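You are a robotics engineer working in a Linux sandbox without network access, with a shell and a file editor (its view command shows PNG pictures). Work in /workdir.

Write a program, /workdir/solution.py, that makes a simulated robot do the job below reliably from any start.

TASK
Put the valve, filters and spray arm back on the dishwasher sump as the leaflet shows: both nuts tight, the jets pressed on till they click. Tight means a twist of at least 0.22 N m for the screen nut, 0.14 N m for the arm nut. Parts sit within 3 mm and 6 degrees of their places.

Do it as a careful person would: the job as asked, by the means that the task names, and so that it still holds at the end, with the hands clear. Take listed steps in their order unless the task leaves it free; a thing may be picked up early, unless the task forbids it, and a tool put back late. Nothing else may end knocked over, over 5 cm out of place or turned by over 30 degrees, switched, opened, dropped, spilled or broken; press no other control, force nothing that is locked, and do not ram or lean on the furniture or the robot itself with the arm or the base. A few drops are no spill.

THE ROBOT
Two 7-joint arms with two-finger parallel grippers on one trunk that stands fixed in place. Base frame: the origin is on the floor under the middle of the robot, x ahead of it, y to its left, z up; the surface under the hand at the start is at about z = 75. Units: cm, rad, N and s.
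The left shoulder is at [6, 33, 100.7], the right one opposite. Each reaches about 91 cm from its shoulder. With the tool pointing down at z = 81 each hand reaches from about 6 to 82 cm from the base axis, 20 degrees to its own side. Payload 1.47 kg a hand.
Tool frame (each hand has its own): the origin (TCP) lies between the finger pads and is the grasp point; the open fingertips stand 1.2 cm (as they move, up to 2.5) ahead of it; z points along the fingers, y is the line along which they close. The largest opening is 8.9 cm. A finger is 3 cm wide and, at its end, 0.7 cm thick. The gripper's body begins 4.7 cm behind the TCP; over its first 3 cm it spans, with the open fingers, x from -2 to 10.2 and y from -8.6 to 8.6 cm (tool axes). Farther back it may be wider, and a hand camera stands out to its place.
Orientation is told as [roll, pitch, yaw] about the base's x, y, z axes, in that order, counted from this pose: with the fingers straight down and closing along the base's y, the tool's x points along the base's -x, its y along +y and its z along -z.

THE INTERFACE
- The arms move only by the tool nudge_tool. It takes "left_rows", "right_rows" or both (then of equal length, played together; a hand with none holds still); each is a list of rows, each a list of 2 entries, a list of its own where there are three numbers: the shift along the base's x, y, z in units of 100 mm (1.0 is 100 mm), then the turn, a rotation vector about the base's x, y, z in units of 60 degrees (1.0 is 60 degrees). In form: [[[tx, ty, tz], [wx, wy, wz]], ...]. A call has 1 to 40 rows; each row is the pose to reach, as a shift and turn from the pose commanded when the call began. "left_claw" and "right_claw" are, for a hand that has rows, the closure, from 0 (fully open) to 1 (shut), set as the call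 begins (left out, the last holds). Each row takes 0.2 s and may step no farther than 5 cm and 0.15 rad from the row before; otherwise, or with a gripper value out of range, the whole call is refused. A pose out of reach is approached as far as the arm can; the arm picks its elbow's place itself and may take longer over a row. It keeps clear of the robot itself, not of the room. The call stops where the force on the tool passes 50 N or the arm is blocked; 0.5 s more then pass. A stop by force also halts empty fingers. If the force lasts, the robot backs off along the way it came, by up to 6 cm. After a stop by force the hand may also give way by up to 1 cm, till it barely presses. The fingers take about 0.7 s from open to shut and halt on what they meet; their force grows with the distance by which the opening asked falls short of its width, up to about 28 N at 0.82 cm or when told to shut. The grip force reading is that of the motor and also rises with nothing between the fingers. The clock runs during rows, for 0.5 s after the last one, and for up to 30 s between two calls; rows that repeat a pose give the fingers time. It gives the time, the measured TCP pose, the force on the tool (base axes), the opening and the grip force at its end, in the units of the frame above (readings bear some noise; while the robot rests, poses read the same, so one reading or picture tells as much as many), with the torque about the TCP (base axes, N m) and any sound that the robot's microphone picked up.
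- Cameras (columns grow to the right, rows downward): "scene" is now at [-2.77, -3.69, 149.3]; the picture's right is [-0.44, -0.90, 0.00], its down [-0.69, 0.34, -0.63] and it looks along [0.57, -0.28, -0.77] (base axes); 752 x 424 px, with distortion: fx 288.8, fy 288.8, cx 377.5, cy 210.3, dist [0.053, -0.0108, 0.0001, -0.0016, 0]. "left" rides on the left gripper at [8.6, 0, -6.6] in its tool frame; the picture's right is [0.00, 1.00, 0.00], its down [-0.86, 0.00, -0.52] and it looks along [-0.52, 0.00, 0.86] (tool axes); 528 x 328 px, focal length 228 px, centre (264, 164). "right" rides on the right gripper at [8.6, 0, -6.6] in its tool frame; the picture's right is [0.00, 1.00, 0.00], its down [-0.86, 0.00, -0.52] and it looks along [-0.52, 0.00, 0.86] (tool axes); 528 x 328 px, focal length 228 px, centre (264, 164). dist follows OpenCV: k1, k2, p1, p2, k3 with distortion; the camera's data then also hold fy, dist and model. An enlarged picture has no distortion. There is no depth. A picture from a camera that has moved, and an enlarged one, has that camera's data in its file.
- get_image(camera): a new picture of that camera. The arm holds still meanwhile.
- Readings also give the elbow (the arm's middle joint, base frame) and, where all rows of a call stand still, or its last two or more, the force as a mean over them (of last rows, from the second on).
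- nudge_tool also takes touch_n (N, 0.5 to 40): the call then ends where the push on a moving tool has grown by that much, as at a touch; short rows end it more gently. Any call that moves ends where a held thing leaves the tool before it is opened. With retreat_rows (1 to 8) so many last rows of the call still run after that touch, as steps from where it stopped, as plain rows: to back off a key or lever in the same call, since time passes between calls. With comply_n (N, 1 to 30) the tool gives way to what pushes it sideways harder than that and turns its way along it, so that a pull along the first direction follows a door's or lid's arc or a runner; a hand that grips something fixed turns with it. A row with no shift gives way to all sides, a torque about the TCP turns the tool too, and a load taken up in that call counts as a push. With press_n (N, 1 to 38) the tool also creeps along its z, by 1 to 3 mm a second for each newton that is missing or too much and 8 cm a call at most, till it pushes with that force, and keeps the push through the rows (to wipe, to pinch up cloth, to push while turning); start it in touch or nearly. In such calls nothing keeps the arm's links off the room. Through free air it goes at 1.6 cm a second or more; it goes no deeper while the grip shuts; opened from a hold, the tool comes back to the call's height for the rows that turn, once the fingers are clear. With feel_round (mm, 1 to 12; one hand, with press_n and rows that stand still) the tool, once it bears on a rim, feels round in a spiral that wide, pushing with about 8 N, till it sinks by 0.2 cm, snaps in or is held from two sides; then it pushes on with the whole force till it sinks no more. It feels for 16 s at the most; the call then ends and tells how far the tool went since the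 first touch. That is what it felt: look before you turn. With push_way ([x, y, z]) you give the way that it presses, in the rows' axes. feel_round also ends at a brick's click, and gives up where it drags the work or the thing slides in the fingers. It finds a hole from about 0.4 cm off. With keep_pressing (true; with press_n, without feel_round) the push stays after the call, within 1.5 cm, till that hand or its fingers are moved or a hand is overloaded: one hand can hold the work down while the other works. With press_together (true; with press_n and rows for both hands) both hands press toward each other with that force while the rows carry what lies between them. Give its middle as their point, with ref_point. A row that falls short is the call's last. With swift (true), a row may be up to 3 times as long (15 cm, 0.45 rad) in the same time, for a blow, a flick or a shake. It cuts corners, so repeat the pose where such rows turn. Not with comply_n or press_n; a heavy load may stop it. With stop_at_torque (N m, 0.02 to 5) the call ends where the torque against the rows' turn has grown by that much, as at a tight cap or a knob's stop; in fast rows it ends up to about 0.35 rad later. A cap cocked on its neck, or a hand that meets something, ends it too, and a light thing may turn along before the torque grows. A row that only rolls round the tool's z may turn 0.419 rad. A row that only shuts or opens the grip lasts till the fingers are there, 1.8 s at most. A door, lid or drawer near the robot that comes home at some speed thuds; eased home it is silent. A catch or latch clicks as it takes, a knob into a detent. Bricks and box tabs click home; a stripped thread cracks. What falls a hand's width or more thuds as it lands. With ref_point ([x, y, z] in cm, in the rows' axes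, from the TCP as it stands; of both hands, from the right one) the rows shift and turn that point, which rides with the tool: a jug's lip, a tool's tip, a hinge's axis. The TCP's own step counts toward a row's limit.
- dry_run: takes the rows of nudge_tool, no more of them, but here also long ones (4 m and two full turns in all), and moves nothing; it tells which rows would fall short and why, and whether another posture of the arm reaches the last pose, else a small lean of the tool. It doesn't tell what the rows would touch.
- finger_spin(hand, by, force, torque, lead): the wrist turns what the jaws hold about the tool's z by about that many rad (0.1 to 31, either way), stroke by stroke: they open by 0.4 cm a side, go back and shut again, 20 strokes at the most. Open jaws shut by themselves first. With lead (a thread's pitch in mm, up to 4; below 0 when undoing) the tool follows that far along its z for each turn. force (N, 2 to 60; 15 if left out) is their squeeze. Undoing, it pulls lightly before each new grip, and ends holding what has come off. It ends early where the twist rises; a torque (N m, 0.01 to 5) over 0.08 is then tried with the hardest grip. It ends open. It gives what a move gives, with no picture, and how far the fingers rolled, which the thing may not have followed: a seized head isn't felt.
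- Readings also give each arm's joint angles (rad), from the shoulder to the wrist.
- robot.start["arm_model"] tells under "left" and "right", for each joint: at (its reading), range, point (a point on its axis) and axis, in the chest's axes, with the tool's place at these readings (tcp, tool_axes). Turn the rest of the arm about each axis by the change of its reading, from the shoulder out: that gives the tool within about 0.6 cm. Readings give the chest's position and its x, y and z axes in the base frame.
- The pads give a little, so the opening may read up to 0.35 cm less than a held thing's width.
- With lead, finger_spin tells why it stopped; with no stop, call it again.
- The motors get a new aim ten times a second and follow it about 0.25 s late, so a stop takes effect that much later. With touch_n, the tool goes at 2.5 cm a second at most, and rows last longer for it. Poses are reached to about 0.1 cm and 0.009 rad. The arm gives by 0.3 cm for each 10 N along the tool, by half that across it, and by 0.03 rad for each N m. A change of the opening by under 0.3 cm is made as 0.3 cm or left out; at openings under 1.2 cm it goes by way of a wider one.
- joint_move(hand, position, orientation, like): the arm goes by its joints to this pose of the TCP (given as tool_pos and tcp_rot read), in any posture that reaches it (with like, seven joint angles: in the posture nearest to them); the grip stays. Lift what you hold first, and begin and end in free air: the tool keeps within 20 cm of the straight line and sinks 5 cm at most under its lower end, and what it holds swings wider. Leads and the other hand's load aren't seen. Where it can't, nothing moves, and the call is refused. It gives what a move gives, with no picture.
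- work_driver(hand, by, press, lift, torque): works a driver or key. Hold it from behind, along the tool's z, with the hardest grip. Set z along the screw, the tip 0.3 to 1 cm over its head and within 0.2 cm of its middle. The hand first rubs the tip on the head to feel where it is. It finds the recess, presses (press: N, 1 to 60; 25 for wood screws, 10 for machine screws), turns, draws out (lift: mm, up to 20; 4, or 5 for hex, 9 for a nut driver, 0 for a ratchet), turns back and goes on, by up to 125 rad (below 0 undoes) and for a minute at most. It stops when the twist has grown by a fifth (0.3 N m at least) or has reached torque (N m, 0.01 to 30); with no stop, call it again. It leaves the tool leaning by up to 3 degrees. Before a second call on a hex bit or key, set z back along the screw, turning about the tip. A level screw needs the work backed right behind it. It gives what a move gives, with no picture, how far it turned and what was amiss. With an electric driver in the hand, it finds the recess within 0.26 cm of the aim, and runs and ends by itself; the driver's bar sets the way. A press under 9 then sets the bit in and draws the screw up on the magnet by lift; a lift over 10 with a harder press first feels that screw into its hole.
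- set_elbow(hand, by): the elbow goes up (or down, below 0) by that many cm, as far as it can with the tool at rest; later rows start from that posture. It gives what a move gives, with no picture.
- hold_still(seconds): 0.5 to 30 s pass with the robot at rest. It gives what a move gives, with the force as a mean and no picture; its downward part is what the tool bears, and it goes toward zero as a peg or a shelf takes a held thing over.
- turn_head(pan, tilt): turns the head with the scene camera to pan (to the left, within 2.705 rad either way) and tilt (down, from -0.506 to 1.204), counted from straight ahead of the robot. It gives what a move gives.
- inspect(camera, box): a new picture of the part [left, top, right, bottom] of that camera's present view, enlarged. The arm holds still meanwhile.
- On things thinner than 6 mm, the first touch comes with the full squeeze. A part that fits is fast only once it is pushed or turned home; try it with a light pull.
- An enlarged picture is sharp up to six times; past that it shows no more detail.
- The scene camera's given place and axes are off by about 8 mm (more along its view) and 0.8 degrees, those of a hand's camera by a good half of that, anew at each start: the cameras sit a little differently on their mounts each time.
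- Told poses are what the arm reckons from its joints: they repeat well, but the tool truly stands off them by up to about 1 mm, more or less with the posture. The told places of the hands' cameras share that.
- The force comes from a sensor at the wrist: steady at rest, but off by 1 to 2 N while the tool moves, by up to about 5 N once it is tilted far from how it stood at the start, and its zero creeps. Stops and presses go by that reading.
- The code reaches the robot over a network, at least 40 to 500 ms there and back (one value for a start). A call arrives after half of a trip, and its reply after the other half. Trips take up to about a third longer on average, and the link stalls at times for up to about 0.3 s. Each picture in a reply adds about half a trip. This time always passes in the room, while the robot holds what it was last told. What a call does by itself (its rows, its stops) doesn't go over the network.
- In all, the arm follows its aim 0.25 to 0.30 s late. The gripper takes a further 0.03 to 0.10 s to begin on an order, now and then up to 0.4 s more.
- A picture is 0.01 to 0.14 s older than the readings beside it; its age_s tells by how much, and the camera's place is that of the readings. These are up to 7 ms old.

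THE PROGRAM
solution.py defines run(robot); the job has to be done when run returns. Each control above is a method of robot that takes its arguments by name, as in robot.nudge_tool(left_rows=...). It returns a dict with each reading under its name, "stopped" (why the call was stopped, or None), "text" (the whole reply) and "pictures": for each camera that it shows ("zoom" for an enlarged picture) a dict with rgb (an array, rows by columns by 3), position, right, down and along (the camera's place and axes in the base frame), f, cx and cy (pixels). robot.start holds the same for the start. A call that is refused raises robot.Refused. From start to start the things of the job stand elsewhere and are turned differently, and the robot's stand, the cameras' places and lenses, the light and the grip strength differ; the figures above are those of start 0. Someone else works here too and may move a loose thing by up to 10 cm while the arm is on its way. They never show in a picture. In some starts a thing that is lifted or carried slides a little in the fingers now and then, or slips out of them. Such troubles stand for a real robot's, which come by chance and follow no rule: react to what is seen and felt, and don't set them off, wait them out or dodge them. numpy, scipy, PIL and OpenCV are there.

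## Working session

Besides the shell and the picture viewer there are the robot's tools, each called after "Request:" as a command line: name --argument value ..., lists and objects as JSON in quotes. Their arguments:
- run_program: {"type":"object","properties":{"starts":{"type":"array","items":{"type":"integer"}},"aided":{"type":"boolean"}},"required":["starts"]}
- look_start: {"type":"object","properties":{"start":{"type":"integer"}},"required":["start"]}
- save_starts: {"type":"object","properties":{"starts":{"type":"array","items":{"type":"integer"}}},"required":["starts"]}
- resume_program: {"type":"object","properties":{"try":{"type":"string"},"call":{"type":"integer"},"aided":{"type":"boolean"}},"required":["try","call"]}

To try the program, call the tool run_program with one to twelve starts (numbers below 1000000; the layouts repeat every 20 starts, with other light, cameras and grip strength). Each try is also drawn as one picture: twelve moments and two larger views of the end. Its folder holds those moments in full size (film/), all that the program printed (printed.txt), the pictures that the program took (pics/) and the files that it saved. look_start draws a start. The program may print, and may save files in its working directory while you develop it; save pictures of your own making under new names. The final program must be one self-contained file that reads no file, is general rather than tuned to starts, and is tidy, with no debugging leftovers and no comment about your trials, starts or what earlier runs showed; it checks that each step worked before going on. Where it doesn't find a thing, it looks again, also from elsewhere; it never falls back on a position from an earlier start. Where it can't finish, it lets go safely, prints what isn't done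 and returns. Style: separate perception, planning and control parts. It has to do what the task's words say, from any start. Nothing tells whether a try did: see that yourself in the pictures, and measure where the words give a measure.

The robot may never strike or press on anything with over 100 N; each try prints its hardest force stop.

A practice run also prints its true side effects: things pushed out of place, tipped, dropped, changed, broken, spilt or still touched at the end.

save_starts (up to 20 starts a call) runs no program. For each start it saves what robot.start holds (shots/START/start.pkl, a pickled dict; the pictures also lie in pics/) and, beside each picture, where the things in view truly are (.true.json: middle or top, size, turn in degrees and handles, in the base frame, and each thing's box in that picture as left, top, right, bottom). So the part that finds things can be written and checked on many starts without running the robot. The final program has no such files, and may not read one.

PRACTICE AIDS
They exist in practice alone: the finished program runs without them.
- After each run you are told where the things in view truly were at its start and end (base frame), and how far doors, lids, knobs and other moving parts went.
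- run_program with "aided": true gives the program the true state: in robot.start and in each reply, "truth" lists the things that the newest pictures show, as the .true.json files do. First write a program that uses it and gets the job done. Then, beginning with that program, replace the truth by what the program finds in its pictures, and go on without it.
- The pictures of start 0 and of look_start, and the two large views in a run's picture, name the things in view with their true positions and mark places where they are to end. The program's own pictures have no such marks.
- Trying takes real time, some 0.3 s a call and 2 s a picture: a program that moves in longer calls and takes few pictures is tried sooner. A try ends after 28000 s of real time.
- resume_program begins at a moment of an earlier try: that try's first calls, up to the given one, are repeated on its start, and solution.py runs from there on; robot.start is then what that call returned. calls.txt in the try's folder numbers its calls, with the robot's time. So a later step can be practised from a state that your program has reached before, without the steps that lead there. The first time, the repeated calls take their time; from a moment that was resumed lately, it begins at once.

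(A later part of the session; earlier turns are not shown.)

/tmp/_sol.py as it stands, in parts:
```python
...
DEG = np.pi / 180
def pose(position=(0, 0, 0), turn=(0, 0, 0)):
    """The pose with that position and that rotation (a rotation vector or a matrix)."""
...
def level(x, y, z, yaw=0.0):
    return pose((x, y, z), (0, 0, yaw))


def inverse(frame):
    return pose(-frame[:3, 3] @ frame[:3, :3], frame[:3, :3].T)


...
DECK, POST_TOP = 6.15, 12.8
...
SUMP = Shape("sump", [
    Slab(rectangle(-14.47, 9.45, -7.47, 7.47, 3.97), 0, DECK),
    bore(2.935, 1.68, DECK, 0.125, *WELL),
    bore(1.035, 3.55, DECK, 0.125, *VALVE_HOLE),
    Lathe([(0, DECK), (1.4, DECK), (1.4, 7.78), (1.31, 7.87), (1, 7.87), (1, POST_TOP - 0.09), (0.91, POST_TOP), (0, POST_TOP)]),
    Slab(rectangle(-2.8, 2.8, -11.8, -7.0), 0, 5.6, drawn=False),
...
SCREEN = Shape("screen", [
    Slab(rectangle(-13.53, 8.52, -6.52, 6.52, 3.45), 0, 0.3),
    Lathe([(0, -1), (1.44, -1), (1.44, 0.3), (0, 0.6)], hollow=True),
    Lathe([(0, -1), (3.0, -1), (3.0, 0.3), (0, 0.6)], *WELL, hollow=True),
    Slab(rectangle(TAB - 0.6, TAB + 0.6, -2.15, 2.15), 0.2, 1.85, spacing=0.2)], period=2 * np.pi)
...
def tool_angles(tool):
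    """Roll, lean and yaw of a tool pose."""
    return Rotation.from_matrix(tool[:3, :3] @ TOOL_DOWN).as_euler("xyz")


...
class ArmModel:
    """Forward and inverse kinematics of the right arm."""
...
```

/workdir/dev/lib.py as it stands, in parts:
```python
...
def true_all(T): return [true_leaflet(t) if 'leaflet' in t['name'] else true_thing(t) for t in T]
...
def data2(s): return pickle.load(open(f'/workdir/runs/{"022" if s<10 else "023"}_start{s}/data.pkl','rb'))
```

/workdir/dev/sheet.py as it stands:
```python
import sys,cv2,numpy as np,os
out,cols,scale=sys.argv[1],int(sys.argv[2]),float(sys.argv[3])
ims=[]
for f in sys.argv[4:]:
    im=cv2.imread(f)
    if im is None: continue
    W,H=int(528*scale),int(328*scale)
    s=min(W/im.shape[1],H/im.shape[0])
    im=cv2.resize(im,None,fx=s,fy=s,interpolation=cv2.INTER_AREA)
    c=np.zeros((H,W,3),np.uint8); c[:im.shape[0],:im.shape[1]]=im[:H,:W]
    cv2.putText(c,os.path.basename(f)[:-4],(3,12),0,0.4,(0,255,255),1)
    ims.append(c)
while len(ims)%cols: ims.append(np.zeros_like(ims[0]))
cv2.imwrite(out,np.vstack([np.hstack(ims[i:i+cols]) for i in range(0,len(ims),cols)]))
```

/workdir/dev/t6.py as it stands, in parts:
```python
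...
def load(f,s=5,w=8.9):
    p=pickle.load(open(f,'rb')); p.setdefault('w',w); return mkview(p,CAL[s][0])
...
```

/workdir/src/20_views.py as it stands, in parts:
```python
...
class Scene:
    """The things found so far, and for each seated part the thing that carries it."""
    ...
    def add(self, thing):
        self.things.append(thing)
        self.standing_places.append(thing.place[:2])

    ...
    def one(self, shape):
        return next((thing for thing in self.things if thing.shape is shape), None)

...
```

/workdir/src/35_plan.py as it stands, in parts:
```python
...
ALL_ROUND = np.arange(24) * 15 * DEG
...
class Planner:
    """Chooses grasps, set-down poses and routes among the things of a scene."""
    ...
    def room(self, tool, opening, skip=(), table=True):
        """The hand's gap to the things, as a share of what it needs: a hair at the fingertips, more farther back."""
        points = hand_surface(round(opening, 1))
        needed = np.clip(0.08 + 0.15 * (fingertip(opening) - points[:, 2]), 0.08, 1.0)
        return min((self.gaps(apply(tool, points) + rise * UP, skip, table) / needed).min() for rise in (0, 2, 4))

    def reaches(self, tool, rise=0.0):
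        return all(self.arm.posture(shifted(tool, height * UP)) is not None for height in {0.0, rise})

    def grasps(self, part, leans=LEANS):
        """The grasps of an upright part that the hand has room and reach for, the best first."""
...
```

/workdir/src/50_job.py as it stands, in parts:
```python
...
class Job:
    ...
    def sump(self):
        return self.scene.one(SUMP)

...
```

```bash
cd /workdir && cat runs/024_start5/log.txt | cut -c1-220; cat > dev/p2.py <<'EOF'
exec(open('/workdir/dev/lib.py').read())
import types
s=int(sys.argv[1]); st=pickle.load(open(f'/workdir/shots/{s}/start.pkl','rb')); A=ArmModel(st)
T=true_all(data2(s)['truth']); sc=Scene()
for t in T: sc.add(t)
P=Planner(A,sc); sump=sc.one(SUMP); part=sc.one(SCREEN)
for g in P.grasps(part):
    grip=inverse(g.tool)@part.pose; print((tool_angles(g.tool)/DEG).round(),g.width,g.opening)
    print('  ',[(round(y/DEG),round(P.room(sump.pose@level(0,0,DECK+.1,y)@inverse(grip),g.opening,[part]),1),P.reaches(sump.pose@level(0,0,DECK+.1,y)@inverse(grip),11)) for y in ALL_ROUND[::3]])
EOF
OMP_NUM_THREADS=1 python3 dev/p2.py 5
```

```text
[0] prepare
[10]      swing -> True [ 56.01 -32.   115.95] [ -0.  -0. -90.] F [ 0.1 -0.1  0.1] w 8.88
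[28]   search leaflet 0.59 [ 68.52 -51.63  75.  ] tilt 0
[28]   search sump 0.64 [ 65.31 -30.14  75.  ] tilt 0
[79]   search screen 0.78 [ 84.34 -30.23  75.  ] tilt 0
[79]   search spray arm 0.41 [ 66.92 -15.33  75.  ] tilt 0
[79]   search coarse filter 0.48 [ 34.12 -24.4   75.  ] tilt 0
[79]   search screen nut 0.64 [ 39.01 -54.26  75.  ] tilt 0
[79]   search fine filter 0.67 [ 44.62 -27.67  75.  ] tilt 0
[79]   search ring 0.74 [ 36.67 -36.2   75.  ] tilt 0
[79]   search ring 0.62 [ 23.41 -10.4   75.  ] tilt 0
[79]   search valve 0.73 [ 37.68 -18.38  75.  ] tilt 0
[79]   search jet 0.49 [ 46.04 -19.    75.  ] tilt 0
[79]   search jet 0.49 [ 40.05 -13.13  75.  ] tilt 0
[79]   search arm nut 0.63 [ 50.37 -46.79  75.  ] tilt 0
[79] take valve
[79] pick valve
[114]   fit001 pick valve q 0.79 d [-0.05 -0.02  0.  ] at [ 37.63 -18.4   75.  ] yaw -150.0 tilt 0.0
[114] close_on
[121]      sink -> 0.05 [ 37.59 -18.44  79.05] [   0.    0. -150.] F [-0.4  0.1  0.5] w 3.56
[123]      close_on -> None [ 37.58 -18.44  79.05] [   0.    0. -150.] F [-0.2  0.   0.5] w 1.96
[123] put_in valve
[123]         truth check valve [ 70.2 -26.8  87. ] -88.0 0
[128]   fit002 measure_grip valve q 0.57 d [ 0.12 -0.01 -0.  ] at [ 70.4  -26.81  85.69] yaw 179.6 tilt 0.3
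[128]   fit003 measure_grip valve q 0.69 d [-0.14 -0.07 -0.25] at [ 70.15 -26.87  85.44] yaw 179.6 tilt 0.3
[128]   fit004 hover sump q 0.59 d [-0.04 -0.    0.  ] at [ 64.65 -30.02  75.05] yaw -0.1 tilt 0.2
[128]         truth check valve [ 70.2 -26.8  83.3] -88.0 0
[131]         truth check valve [ 70.3 -26.7  82.4] -88.0 0
[134]      through [ 70.29 -26.75  85.19] F [-0.3 -0.1  0.6] w 1.96 ["stopped in row 9 (right hand): the force on the tool changed by as much as was asked; the commanded pose now lies on the row's line, as far along as t
[134]      sink -> 1.04 [ 70.29 -26.75  85.19] [   0.    0. -180.] F [-0.3 -0.1  0.6] w 1.96
[135]   fit005 measure_grip valve q 0.67 d [-0.03  0.01  0.01] at [ 70.14 -26.8   85.62] yaw 180.0 tilt 0.1
[135]   fit006 measure_grip valve q 0.68 d [0.05 0.01 0.1 ] at [ 70.22 -26.8   85.71] yaw 180.0 tilt 0.1
[135]   fit007 hover sump q 0.61 d [-0.03 -0.01  0.  ] at [ 64.67 -30.03  75.05] yaw -0.1 tilt 0.2
[142]      through [ 70.3  -26.77  85.19] F [-0.4 -0.3  1.1] w 1.96 ["stopped in row 9 (right hand): the force on the tool changed by as much as was asked; the commanded pose now lies on the row's line, as far along as t
[142]      sink -> 1.05 [ 70.3  -26.77  85.19] [   0.   -0. -180.] F [-0.4 -0.3  1.1] w 1.96
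[144]   fit008 measure_grip valve q 0.69 d [ 0.   -0.01  0.01] at [ 70.24 -26.85  85.68] yaw -180.0 tilt 0.2
[144]   fit009 measure_grip valve q 0.69 d [ 0.04 -0.01  0.05] at [ 70.27 -26.85  85.72] yaw -180.0 tilt 0.2
[144]   fit010 hover sump q 0.59 d [-0.03 -0.01  0.  ] at [ 64.67 -30.02  75.05] yaw -0.1 tilt 0.2
[151]      through [ 70.48 -26.68  85.27] F [0.1 0.  0.8] w 1.96 ["stopped in row 10 (right hand): the force on the tool changed by as much as was asked; the commanded pose now lies on the row's line, as far along as "]
[151]      sink -> 1.13 [ 70.48 -26.68  85.27] [   0.    0. -180.] F [0.1 0.  0.8] w 1.96
[153]   fit011 measure_grip valve q 0.71 d [0.01 0.03 0.  ] at [ 70.18 -26.87  85.62] yaw 179.5 tilt 0.2
[153]   fit012 measure_grip valve q 0.70 d [0.01 0.03 0.  ] at [ 70.18 -26.87  85.62] yaw 179.5 tilt 0.2
[153]   fit013 hover sump q 0.58 d [-0.04 -0.01  0.  ] at [ 64.66 -30.02  75.05] yaw -0.1 tilt 0.2
[159]      through [ 70.29 -26.75  85.19] F [-0.7 -0.5  0.8] w 1.96 ["stopped in row 9 (right hand): the force on the tool changed by as much as was asked; the commanded pose now lies on the row's line, as far along as t
[159]      sink -> 1.06 [ 70.29 -26.75  85.19] [  0.   0. 180.] F [-0.7 -0.5  0.8] w 1.96
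[160]   fit014 measure_grip valve q 0.71 d [0.   0.01 0.01] at [ 70.21 -26.8   85.66] yaw -180.0 tilt 0.2
[160]   fit015 measure_grip valve q 0.71 d [0.02 0.01 0.03] at [ 70.23 -26.79  85.69] yaw -180.0 tilt 0.2
[160]   fit016 hover sump q 0.60 d [-0.03 -0.    0.  ] at [ 64.67 -30.02  75.05] yaw -0.1 tilt 0.2
[166]      through [ 70.16 -26.73  85.07] F [-0.7 -0.3  0.3] w 1.96 ["stopped in row 10 (right hand): the force on the tool changed by as much as was asked; the commanded pose now lies on the row's line, as far along as 
[166]      sink -> 0.94 [ 70.16 -26.73  85.07] [   0.    0. -180.] F [-0.7 -0.3  0.3] w 1.96
[168]   fit017 measure_grip valve q 0.69 d [-0.01 -0.03  0.01] at [ 70.21 -26.76  85.73] yaw -179.9 tilt 0.1
[168]   fit018 measure_grip valve q 0.69 d [ 0.01 -0.03  0.04] at [ 70.23 -26.76  85.76] yaw -179.9 tilt 0.1
[168]   fit019 hover sump q 0.62 d [-0.06 -0.01  0.  ] at [ 64.64 -30.02  75.05] yaw -0.1 tilt 0.2
[172]         truth check valve [ 70.1 -26.8  82.2] -88.0 0
[175]      through [ 70.1  -26.78  84.97] F [-0.5 -0.1  0.6] w 1.96 ["stopped in row 10 (right hand): the force on the tool changed by as much as was asked; the commanded pose now lies on the row's line, as far along as 
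[175]      sink -> 0.85 [ 70.1  -26.78  84.97] [   0.   -0. -180.] F [-0.5 -0.1  0.6] w 1.96
[177]   fit020 measure_grip valve q 0.69 d [0.03 0.02 0.  ] at [ 70.26 -26.78  85.72] yaw 179.5 tilt 0.2
[177]   fit021 measure_grip valve q 0.69 d [0.04 0.02 0.01] at [ 70.27 -26.79  85.73] yaw 179.5 tilt 0.1
[177]   fit022 hover sump q 0.57 d [-0.03  0.    0.  ] at [ 64.67 -30.01  75.05] yaw -0.1 tilt 0.2
[184]      through [ 70.17 -26.88  85.07] F [-0.2  0.   0.8] w 1.96 ["stopped in row 10 (right hand): the force on the tool changed by as much as was asked; the commanded pose now lies on the row's line, as far along as 
[184]      sink -> 0.95 [ 70.17 -26.88  85.07] [   0.    0. -180.] F [-0.2  0.   0.8] w 1.96
[186]   fit023 measure_grip valve q 0.69 d [-0.02 -0.01  0.01] at [ 70.17 -26.84  85.61] yaw 180.0 tilt 0.3
[186]   fit024 measure_grip valve q 0.70 d [ 0.02 -0.01  0.06] at [ 70.21 -26.84  85.66] yaw 180.0 tilt 0.4
[186]   fit025 hover sump q 0.61 d [-0.04  0.02  0.  ] at [ 64.66 -30.    75.05] yaw -0.1 tilt 0.2
[192]      through [ 70.33 -26.84  85.22] F [-0.9 -0.1  1. ] w 1.96 ["stopped in row 9 (right hand): the force on the tool changed by as much as was asked; the commanded pose now lies on the row's line, as far along as t
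[192]      sink -> 1.11 [ 70.33 -26.84  85.22] [   0.   -0. -180.] F [-0.9 -0.1  1. ] w 1.96
[194]   fit026 measure_grip valve q 0.68 d [0.01 0.01 0.  ] at [ 70.23 -26.85  85.68] yaw 180.0 tilt 0.4
[194]   fit027 measure_grip valve q 0.67 d [0.01 0.02 0.  ] at [ 70.23 -26.84  85.68] yaw 180.0 tilt 0.4
[194]   fit028 hover sump q 0.59 d [-0.04  0.01  0.  ] at [ 64.66 -30.    75.05] yaw -0.1 tilt 0.2
[194]         truth check valve [ 70.5 -26.8  83.3] -88.0 0
[200]      through [ 70.54 -26.76  85.27] F [-0.7  0.2  0.9] w 1.96 ["stopped in row 9 (right hand): the force on the tool changed by as much as was asked; the commanded pose now lies on the row's line, as far along as t
[200]      sink -> 1.16 [ 70.54 -26.76  85.27] [  -0.    0. -180.] F [-0.7  0.2  0.9] w 1.96
[202]   fit029 measure_grip valve q 0.71 d [ 0.03 -0.03 -0.  ] at [ 70.22 -26.84  85.68] yaw -180.0 tilt 0.1
[202]   fit030 measure_grip valve q 0.71 d [ 0.02 -0.02 -0.01] at [ 70.21 -26.84  85.67] yaw -180.0 tilt 0.1
[202]   fit031 hover sump q 0.58 d [-0.04 -0.    0.  ] at [ 64.66 -30.02  75.05] yaw -0.1 tilt 0.2
[202]         truth check valve [ 70.2 -26.5  83.2] -88.0 0
[209]      through [ 70.43 -26.54  85.26] F [-0.5 -0.2  1.5] w 1.96 ["stopped in row 9 (right hand): the force on the tool changed by as much as was asked; the commanded pose now lies on the row's line, as far along as t
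[209]      sink -> 1.15 [ 70.43 -26.54  85.26] [  0.   0. 180.] F [-0.5 -0.2  1.5] w 1.96
[211]   fit032 measure_grip valve q 0.68 d [-0.02  0.02  0.  ] at [ 70.14 -26.81  85.65] yaw -180.0 tilt 0.2
[211]   fit033 measure_grip valve q 0.68 d [-0.02  0.02  0.01] at [ 70.15 -26.81  85.66] yaw -180.0 tilt 0.3
[211]   fit034 hover sump q 0.58 d [-0.04 -0.    0.  ] at [ 64.66 -30.02  75.05] yaw -0.1 tilt 0.2
[216]      through [ 70.11 -26.68  85.06] F [-0.7 -0.6  0.7] w 1.96 ["stopped in row 10 (right hand): the force on the tool changed by as much as was asked; the commanded pose now lies on the row's line, as far along as 
[216]      sink -> 0.95 [ 70.11 -26.68  85.06] [   0.   -0. -180.] F [-0.7 -0.6  0.7] w 1.96
[216]         truth check valve [ 70.2 -26.6  87.2] -87.0 0
[218]   fit035 measure_grip valve q 0.69 d [-0.02 -0.   -0.  ] at [ 70.17 -26.69  85.74] yaw 180.0 tilt 0.0
[218]   fit036 measure_grip valve q 0.69 d [-0.04 -0.   -0.03] at [ 70.15 -26.69  85.72] yaw 180.0 tilt 0.0
[218]   fit037 hover sump q 0.58 d [-0.03  0.01  0.  ] at [ 64.66 -30.01  75.05] yaw -0.1 tilt 0.2
[218]         truth check valve [ 69.9 -26.6  83.2] -87.0 0
[222]         truth check valve [ 70.  -26.8  81.3] -87.0 0
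[226]      sink -> -0.01 [ 70.02 -26.78  84.1 ] [   0.    0. -180.] F [ 0.3  0.6 -0.1] w 1.96
[226]         truth check valve [ 70.  -26.8  79.9] -86.0 0
[230]   fit038 confirm valve q 0.73 d [-0.1   0.03 -0.01] at [ 70.11 -26.79  78.59] yaw 180.0 tilt 0.0
[230] take screen
[230] !! SETBACK the hand has no room to grip the screen
[230] take screen
[230] !! SETBACK the hand has no room to grip the screen
[230] take screen
[230] !! SETBACK the hand has no room to grip the screen
[230] take screen
[230] !! SETBACK the hand has no room to grip the screen
[230] take screen
[230] !! SETBACK the hand has no room to grip the screen
[230] take screen
[230] !! SETBACK the hand has no room to grip the screen
[230] take screen
[230] !! SETBACK the hand has no room to grip the screen
[230] take screen
[230] !! SETBACK the hand has no room to grip the screen
[246] end
[   0.   15. -174.] 1.2 2.8
   [(0, np.float64(0.3), True), (45, np.float64(0.3), True), (90, np.float64(0.3), True), (135, np.float64(0.3), True), (180, np.float64(0.3), True), (225, np.float64(0.3), True), (270, np.float64(0.3), False), (315, np.float64(0.3), True)]
[   0.   22. -174.] 1.2 2.8
   [(0, np.float64(0.3), True), (45, np.float64(0.3), True), (90, np.float64(0.3), True), (135, np.float64(0.3), True), (180, np.float64(0.3), True), (225, np.float64(0.3), True), (270, np.float64(0.3), False), (315, np.float64(0.3), False)]
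[   0.   30. -174.] 1.2 2.8
   [(0, np.float64(0.5), True), (45, np.float64(0.5), True), (90, np.float64(0.5), True), (135, np.float64(0.5), True), (180, np.float64(0.5), True), (225, np.float64(0.5), True), (270, np.float64(0.5), False), (315, np.float64(0.5), False)]
```

```bash
cd /workdir && cat dev/x3.py | cut -c1-240; cat runs/024_start1/log.txt | cut -c1-200 | sed -n 17,60p
```

```text
POST=np.array([64.66,-30.03]); HOLE=np.array([70.165,-26.825]); WELL=np.array([55.89,-30.05])
def release(A,w,up=97):
    go(A,claw=claw(w+1.2),hold=3); go(A,[*A.p[:2],up])
def run(robot):
    A = Arm(robot,'right')
    pick(A,[40.02,-13.10],75.15,2.0,180,up=98)
    peg=POST-[13,0]
    jmove(A,[*peg,98],down(180)); go(A,[*peg,93])
    zoom_at(robot,A,A.p+[0,0,-4.5],3,'h_jet')
    lower(A,peg,90,87.5,down(180),n=3); tr(robot,'spray jet','spray arm')
    for f in (8,14,20,26):
        o=go(A,hold=6,press_n=f); say(A,f'press{f}'); tr(robot,'spray jet','spray arm','dishwasher sump')
        if 'click' in o['text']: break
    release(A,2,98); tr(robot,'spray jet','spray arm','dishwasher sump')
    zoom_at(robot,A,[*peg,86],6,'s_jet')
    R=down(180,15); c=np.array([45.94,-19.1]); z=75.12+2.5*np.cos(.262)+1.6*np.sin(.262)
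    off=np.array([-0.1,0])
    jmove(A,[*(c+off),95],R); go(A,claw=claw(3.5)); fine(A,np.array([*(c+off),z+3]),R); go(A,[*(c+off),z],R,step=1,touch_n=5); say(A,'down')
    go(A,claw=1,hold=4); say(A,'grip'); go(A,[*(c+off),98],R)
    peg=POST+[13,0]
    jmove(A,[*(peg+off),98],R); go(A,[*(peg+off),93],R)
    zoom_at(robot,A,A.p+[0,0,-4.5],3,'h_jet2')
    lower(A,peg+off,90.5,87.5,R,n=3); tr(robot,'spray jet','spray arm')
    for f in (8,14,20,26):
        o=go(A,hold=6,press_n=f,push_way=[0,0,-1]); say(A,f'press{f}'); tr(robot,'spray jet','spray arm','dishwasher sump')
        if 'click' in o['text']: break
    release(A,2,98); tr(robot,'spray jet','spray arm','dishwasher sump')
    zoom_at(robot,A,[*peg,86],6,'s_jet2')
    p=POST-[8,0]
    jmove(A,[*p,97],down(180)); go(A,claw=claw(6)); go(A,[*p,87],touch_n=4); go(A,[*(p+[0,1.6]),87],step=.3,touch_n=3); say(A,'side'); tr(robot,'spray arm','dishwasher sump')
    go(A,[*p,87]); go(A,[*p,97]); tr(robot,'spray arm','dishwasher sump','arm nut')
[77] pick valve
[111]   fit001 pick valve q 0.76 d [-0.05 -0.06  0.  ] at [ 40.18 -16.28  75.  ] yaw 180.0 tilt 0.0
[111] close_on
[116]      sink -> -0.04 [ 40.2  -16.31  78.96] [   0.    0. -180.] F [0.2 0.  0.5] w 3.55
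[118]      close_on -> None [ 40.21 -16.3   78.98] [   0.    0. -180.] F [0.3 0.2 0.7] w 1.96
[118] put_in valve
[118]         truth check valve [ 75.  -21.8  87. ] 35.0 0
[122]   fit002 measure_grip valve q 0.58 d [-0.01  0.03 -0.02] at [ 75.05 -21.75  85.68] yaw 179.6 tilt 0.1
[122]   fit003 measure_grip valve q 0.68 d [-0.22  0.01 -0.26] at [ 74.84 -21.77  85.44] yaw 179.6 tilt 0.2
[122]   fit004 hover sump q 0.66 d [-0.03  0.03  0.  ] at [ 69.53 -24.97  75.02] yaw -0.1 tilt 0.2
[122]         truth check valve [ 75.2 -21.8  83.3] 35.0 0
[126]         truth check valve [ 75.2 -21.7  82.3] 35.0 1
[129]      through [ 75.28 -21.79  85.02] F [-0.2  0.3  0.6] w 1.96 ["stopped in row 10 (right hand): the force on the tool changed by as much as was asked; the commanded pose now lies on the row's li
[129]      sink -> 0.93 [ 75.28 -21.79  85.02] [  -0.   -1. -180.] F [-0.2  0.3  0.6] w 1.96
[129]         truth check valve [ 75.3 -21.9  87.2] 35.0 0
[130]   fit005 measure_grip valve q 0.66 d [-0.03 -0.02  0.01] at [ 75.12 -21.87  85.66] yaw 179.6 tilt 0.4
[130]   fit006 measure_grip valve q 0.67 d [ 0.04 -0.02  0.09] at [ 75.19 -21.87  85.74] yaw 179.6 tilt 0.4
[130]   fit007 hover sump q 0.66 d [-0.04  0.01  0.  ] at [ 69.52 -24.99  75.02] yaw -0.1 tilt 0.2
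[136]      through [ 75.35 -21.82  85.08] F [-0.3  0.3  0.8] w 1.96 ["stopped in row 10 (right hand): the force on the tool changed by as much as was asked; the commanded pose now lies on the row's li
[136]      sink -> 1.0 [ 75.35 -21.82  85.08] [   0.   -1. -180.] F [-0.3  0.3  0.8] w 1.96
[138]   fit008 measure_grip valve q 0.67 d [-0.01  0.01  0.01] at [ 75.09 -21.76  85.68] yaw 179.7 tilt 0.0
[138]   fit009 measure_grip valve q 0.68 d [0.04 0.02 0.07] at [ 75.14 -21.76  85.75] yaw 179.7 tilt 0.0
[138]   fit010 hover sump q 0.65 d [-0.06  0.02  0.  ] at [ 69.5  -24.98  75.02] yaw -0.1 tilt 0.2
[141]         truth check valve [ 75.5 -21.8  83.3] 35.0 0
[142]         truth check valve [ 75.5 -21.8  82.5] 35.0 0
[145]      through [ 75.56 -21.84  85.17] F [0.2 0.3 0.8] w 1.96 ["stopped in row 10 (right hand): the force on the tool changed by as much as was asked; the commanded pose now lies on the row's line,
[145]      sink -> 1.09 [ 75.56 -21.84  85.17] [  0.   0. 180.] F [0.2 0.3 0.8] w 1.96
[146]   fit011 measure_grip valve q 0.67 d [ 0.03 -0.02  0.01] at [ 74.98 -21.82  85.64] yaw -179.8 tilt 0.4
[146]   fit012 measure_grip valve q 0.68 d [ 0.1  -0.02  0.08] at [ 75.05 -21.81  85.71] yaw -179.8 tilt 0.4
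[146]   fit013 hover sump q 0.65 d [-0.04  0.    0.  ] at [ 69.53 -25.    75.02] yaw -0.1 tilt 0.2
[152]      through [ 75.52 -21.73  85.17] F [0.3 0.3 0.9] w 1.96 ["stopped in row 10 (right hand): the force on the tool changed by as much as was asked; the commanded pose now lies on the row's line,
[152]      sink -> 1.11 [ 75.52 -21.73  85.17] [   0.    0. -180.] F [0.3 0.3 0.9] w 1.96
[154]   fit014 measure_grip valve q 0.66 d [-0.01 -0.    0.01] at [ 74.92 -21.81  85.63] yaw 179.6 tilt 0.5
[154]   fit015 measure_grip valve q 0.67 d [ 0.06 -0.    0.09] at [ 74.98 -21.81  85.71] yaw 179.6 tilt 0.6
[154]   fit016 hover sump q 0.65 d [-0.02  0.    0.  ] at [ 69.54 -25.    75.02] yaw -0.1 tilt 0.2
[160]      through [ 75.23 -21.79  85.02] F [-0.4  0.2  0.5] w 1.96 ["stopped in row 11 (right hand): the force on the tool changed by as much as was asked; the commanded pose now lies on the row's li
[160]      sink -> 0.97 [ 75.23 -21.79  85.02] [  -0.   -0. -180.] F [-0.4  0.2  0.5] w 1.96
[162]   fit017 measure_grip valve q 0.67 d [ 0.06 -0.05  0.01] at [ 75.15 -21.76  85.66] yaw -179.9 tilt 0.2
[162]   fit018 measure_grip valve q 0.68 d [ 0.12 -0.05  0.09] at [ 75.21 -21.76  85.73] yaw -179.9 tilt 0.3
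[162]   fit019 hover sump q 0.65 d [-0.05 -0.02  0.  ] at [ 69.52 -25.02  75.02] yaw -0.1 tilt 0.2
[168]      through [ 75.2  -21.75  84.97] F [-0.1  0.1  0.6] w 1.96 ["stopped in row 10 (right hand): the force on the tool changed by as much as was asked; the commanded pose now lies on the row's li
[168]      sink -> 0.93 [ 75.2  -21.75  84.97] [  0.  -1. 180.] F [-0.1  0.1  0.6] w 1.96
[170]   fit020 measure_grip valve q 0.68 d [0.04 0.1  0.  ] at [ 75.1  -21.69  85.65] yaw -179.9 tilt 0.5
[170]   fit021 measure_grip valve q 0.69 d [0.06 0.1  0.04] at [ 75.13 -21.69  85.68] yaw -179.9 tilt 0.5
```

```bash
cd /workdir && python3 dev/sheet.py pics/a.png 2 1.5 runs/024_start5/ov/00{1,2,3,4}.jpg; cat dev/x2.py dev/x4.py | grep -n -i "screen\|tab" | cut -c1-220
```

```text
13:    # screen
19:    go(A,tcp+[0,0,15],R,step=2,hold=2); say(A,'lift'); tr(robot,'filter screen')
21:    go(A,[*(POST+off),93.4],R,step=2); fine(A,np.array([*(POST+off),92.2]),R); tr(robot,'filter screen')
23:    go(A,[*(POST+off),84.4],R,step=0.3,touch_n=4); say(A,'lower');  tr(robot,'filter screen')
24:    go(A,claw=claw(3),hold=4); go(A,A.p+[0,0,12]); tr(robot,'filter screen','dishwasher sump')
37:    sc=[t for t in D['truth'] if t['name']=='filter screen'][0]
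39:    jmove(A,[min(h[0]-6,83),h[1],97],down(180,35)); keep('screen',zoom_at(robot,A,c,1.5)); keep('screen2',zoom_at(robot,A,h,2.5))
47:        if t['name'] in('dishwasher sump','dishwasher leaflet','filter screen'): continue
```

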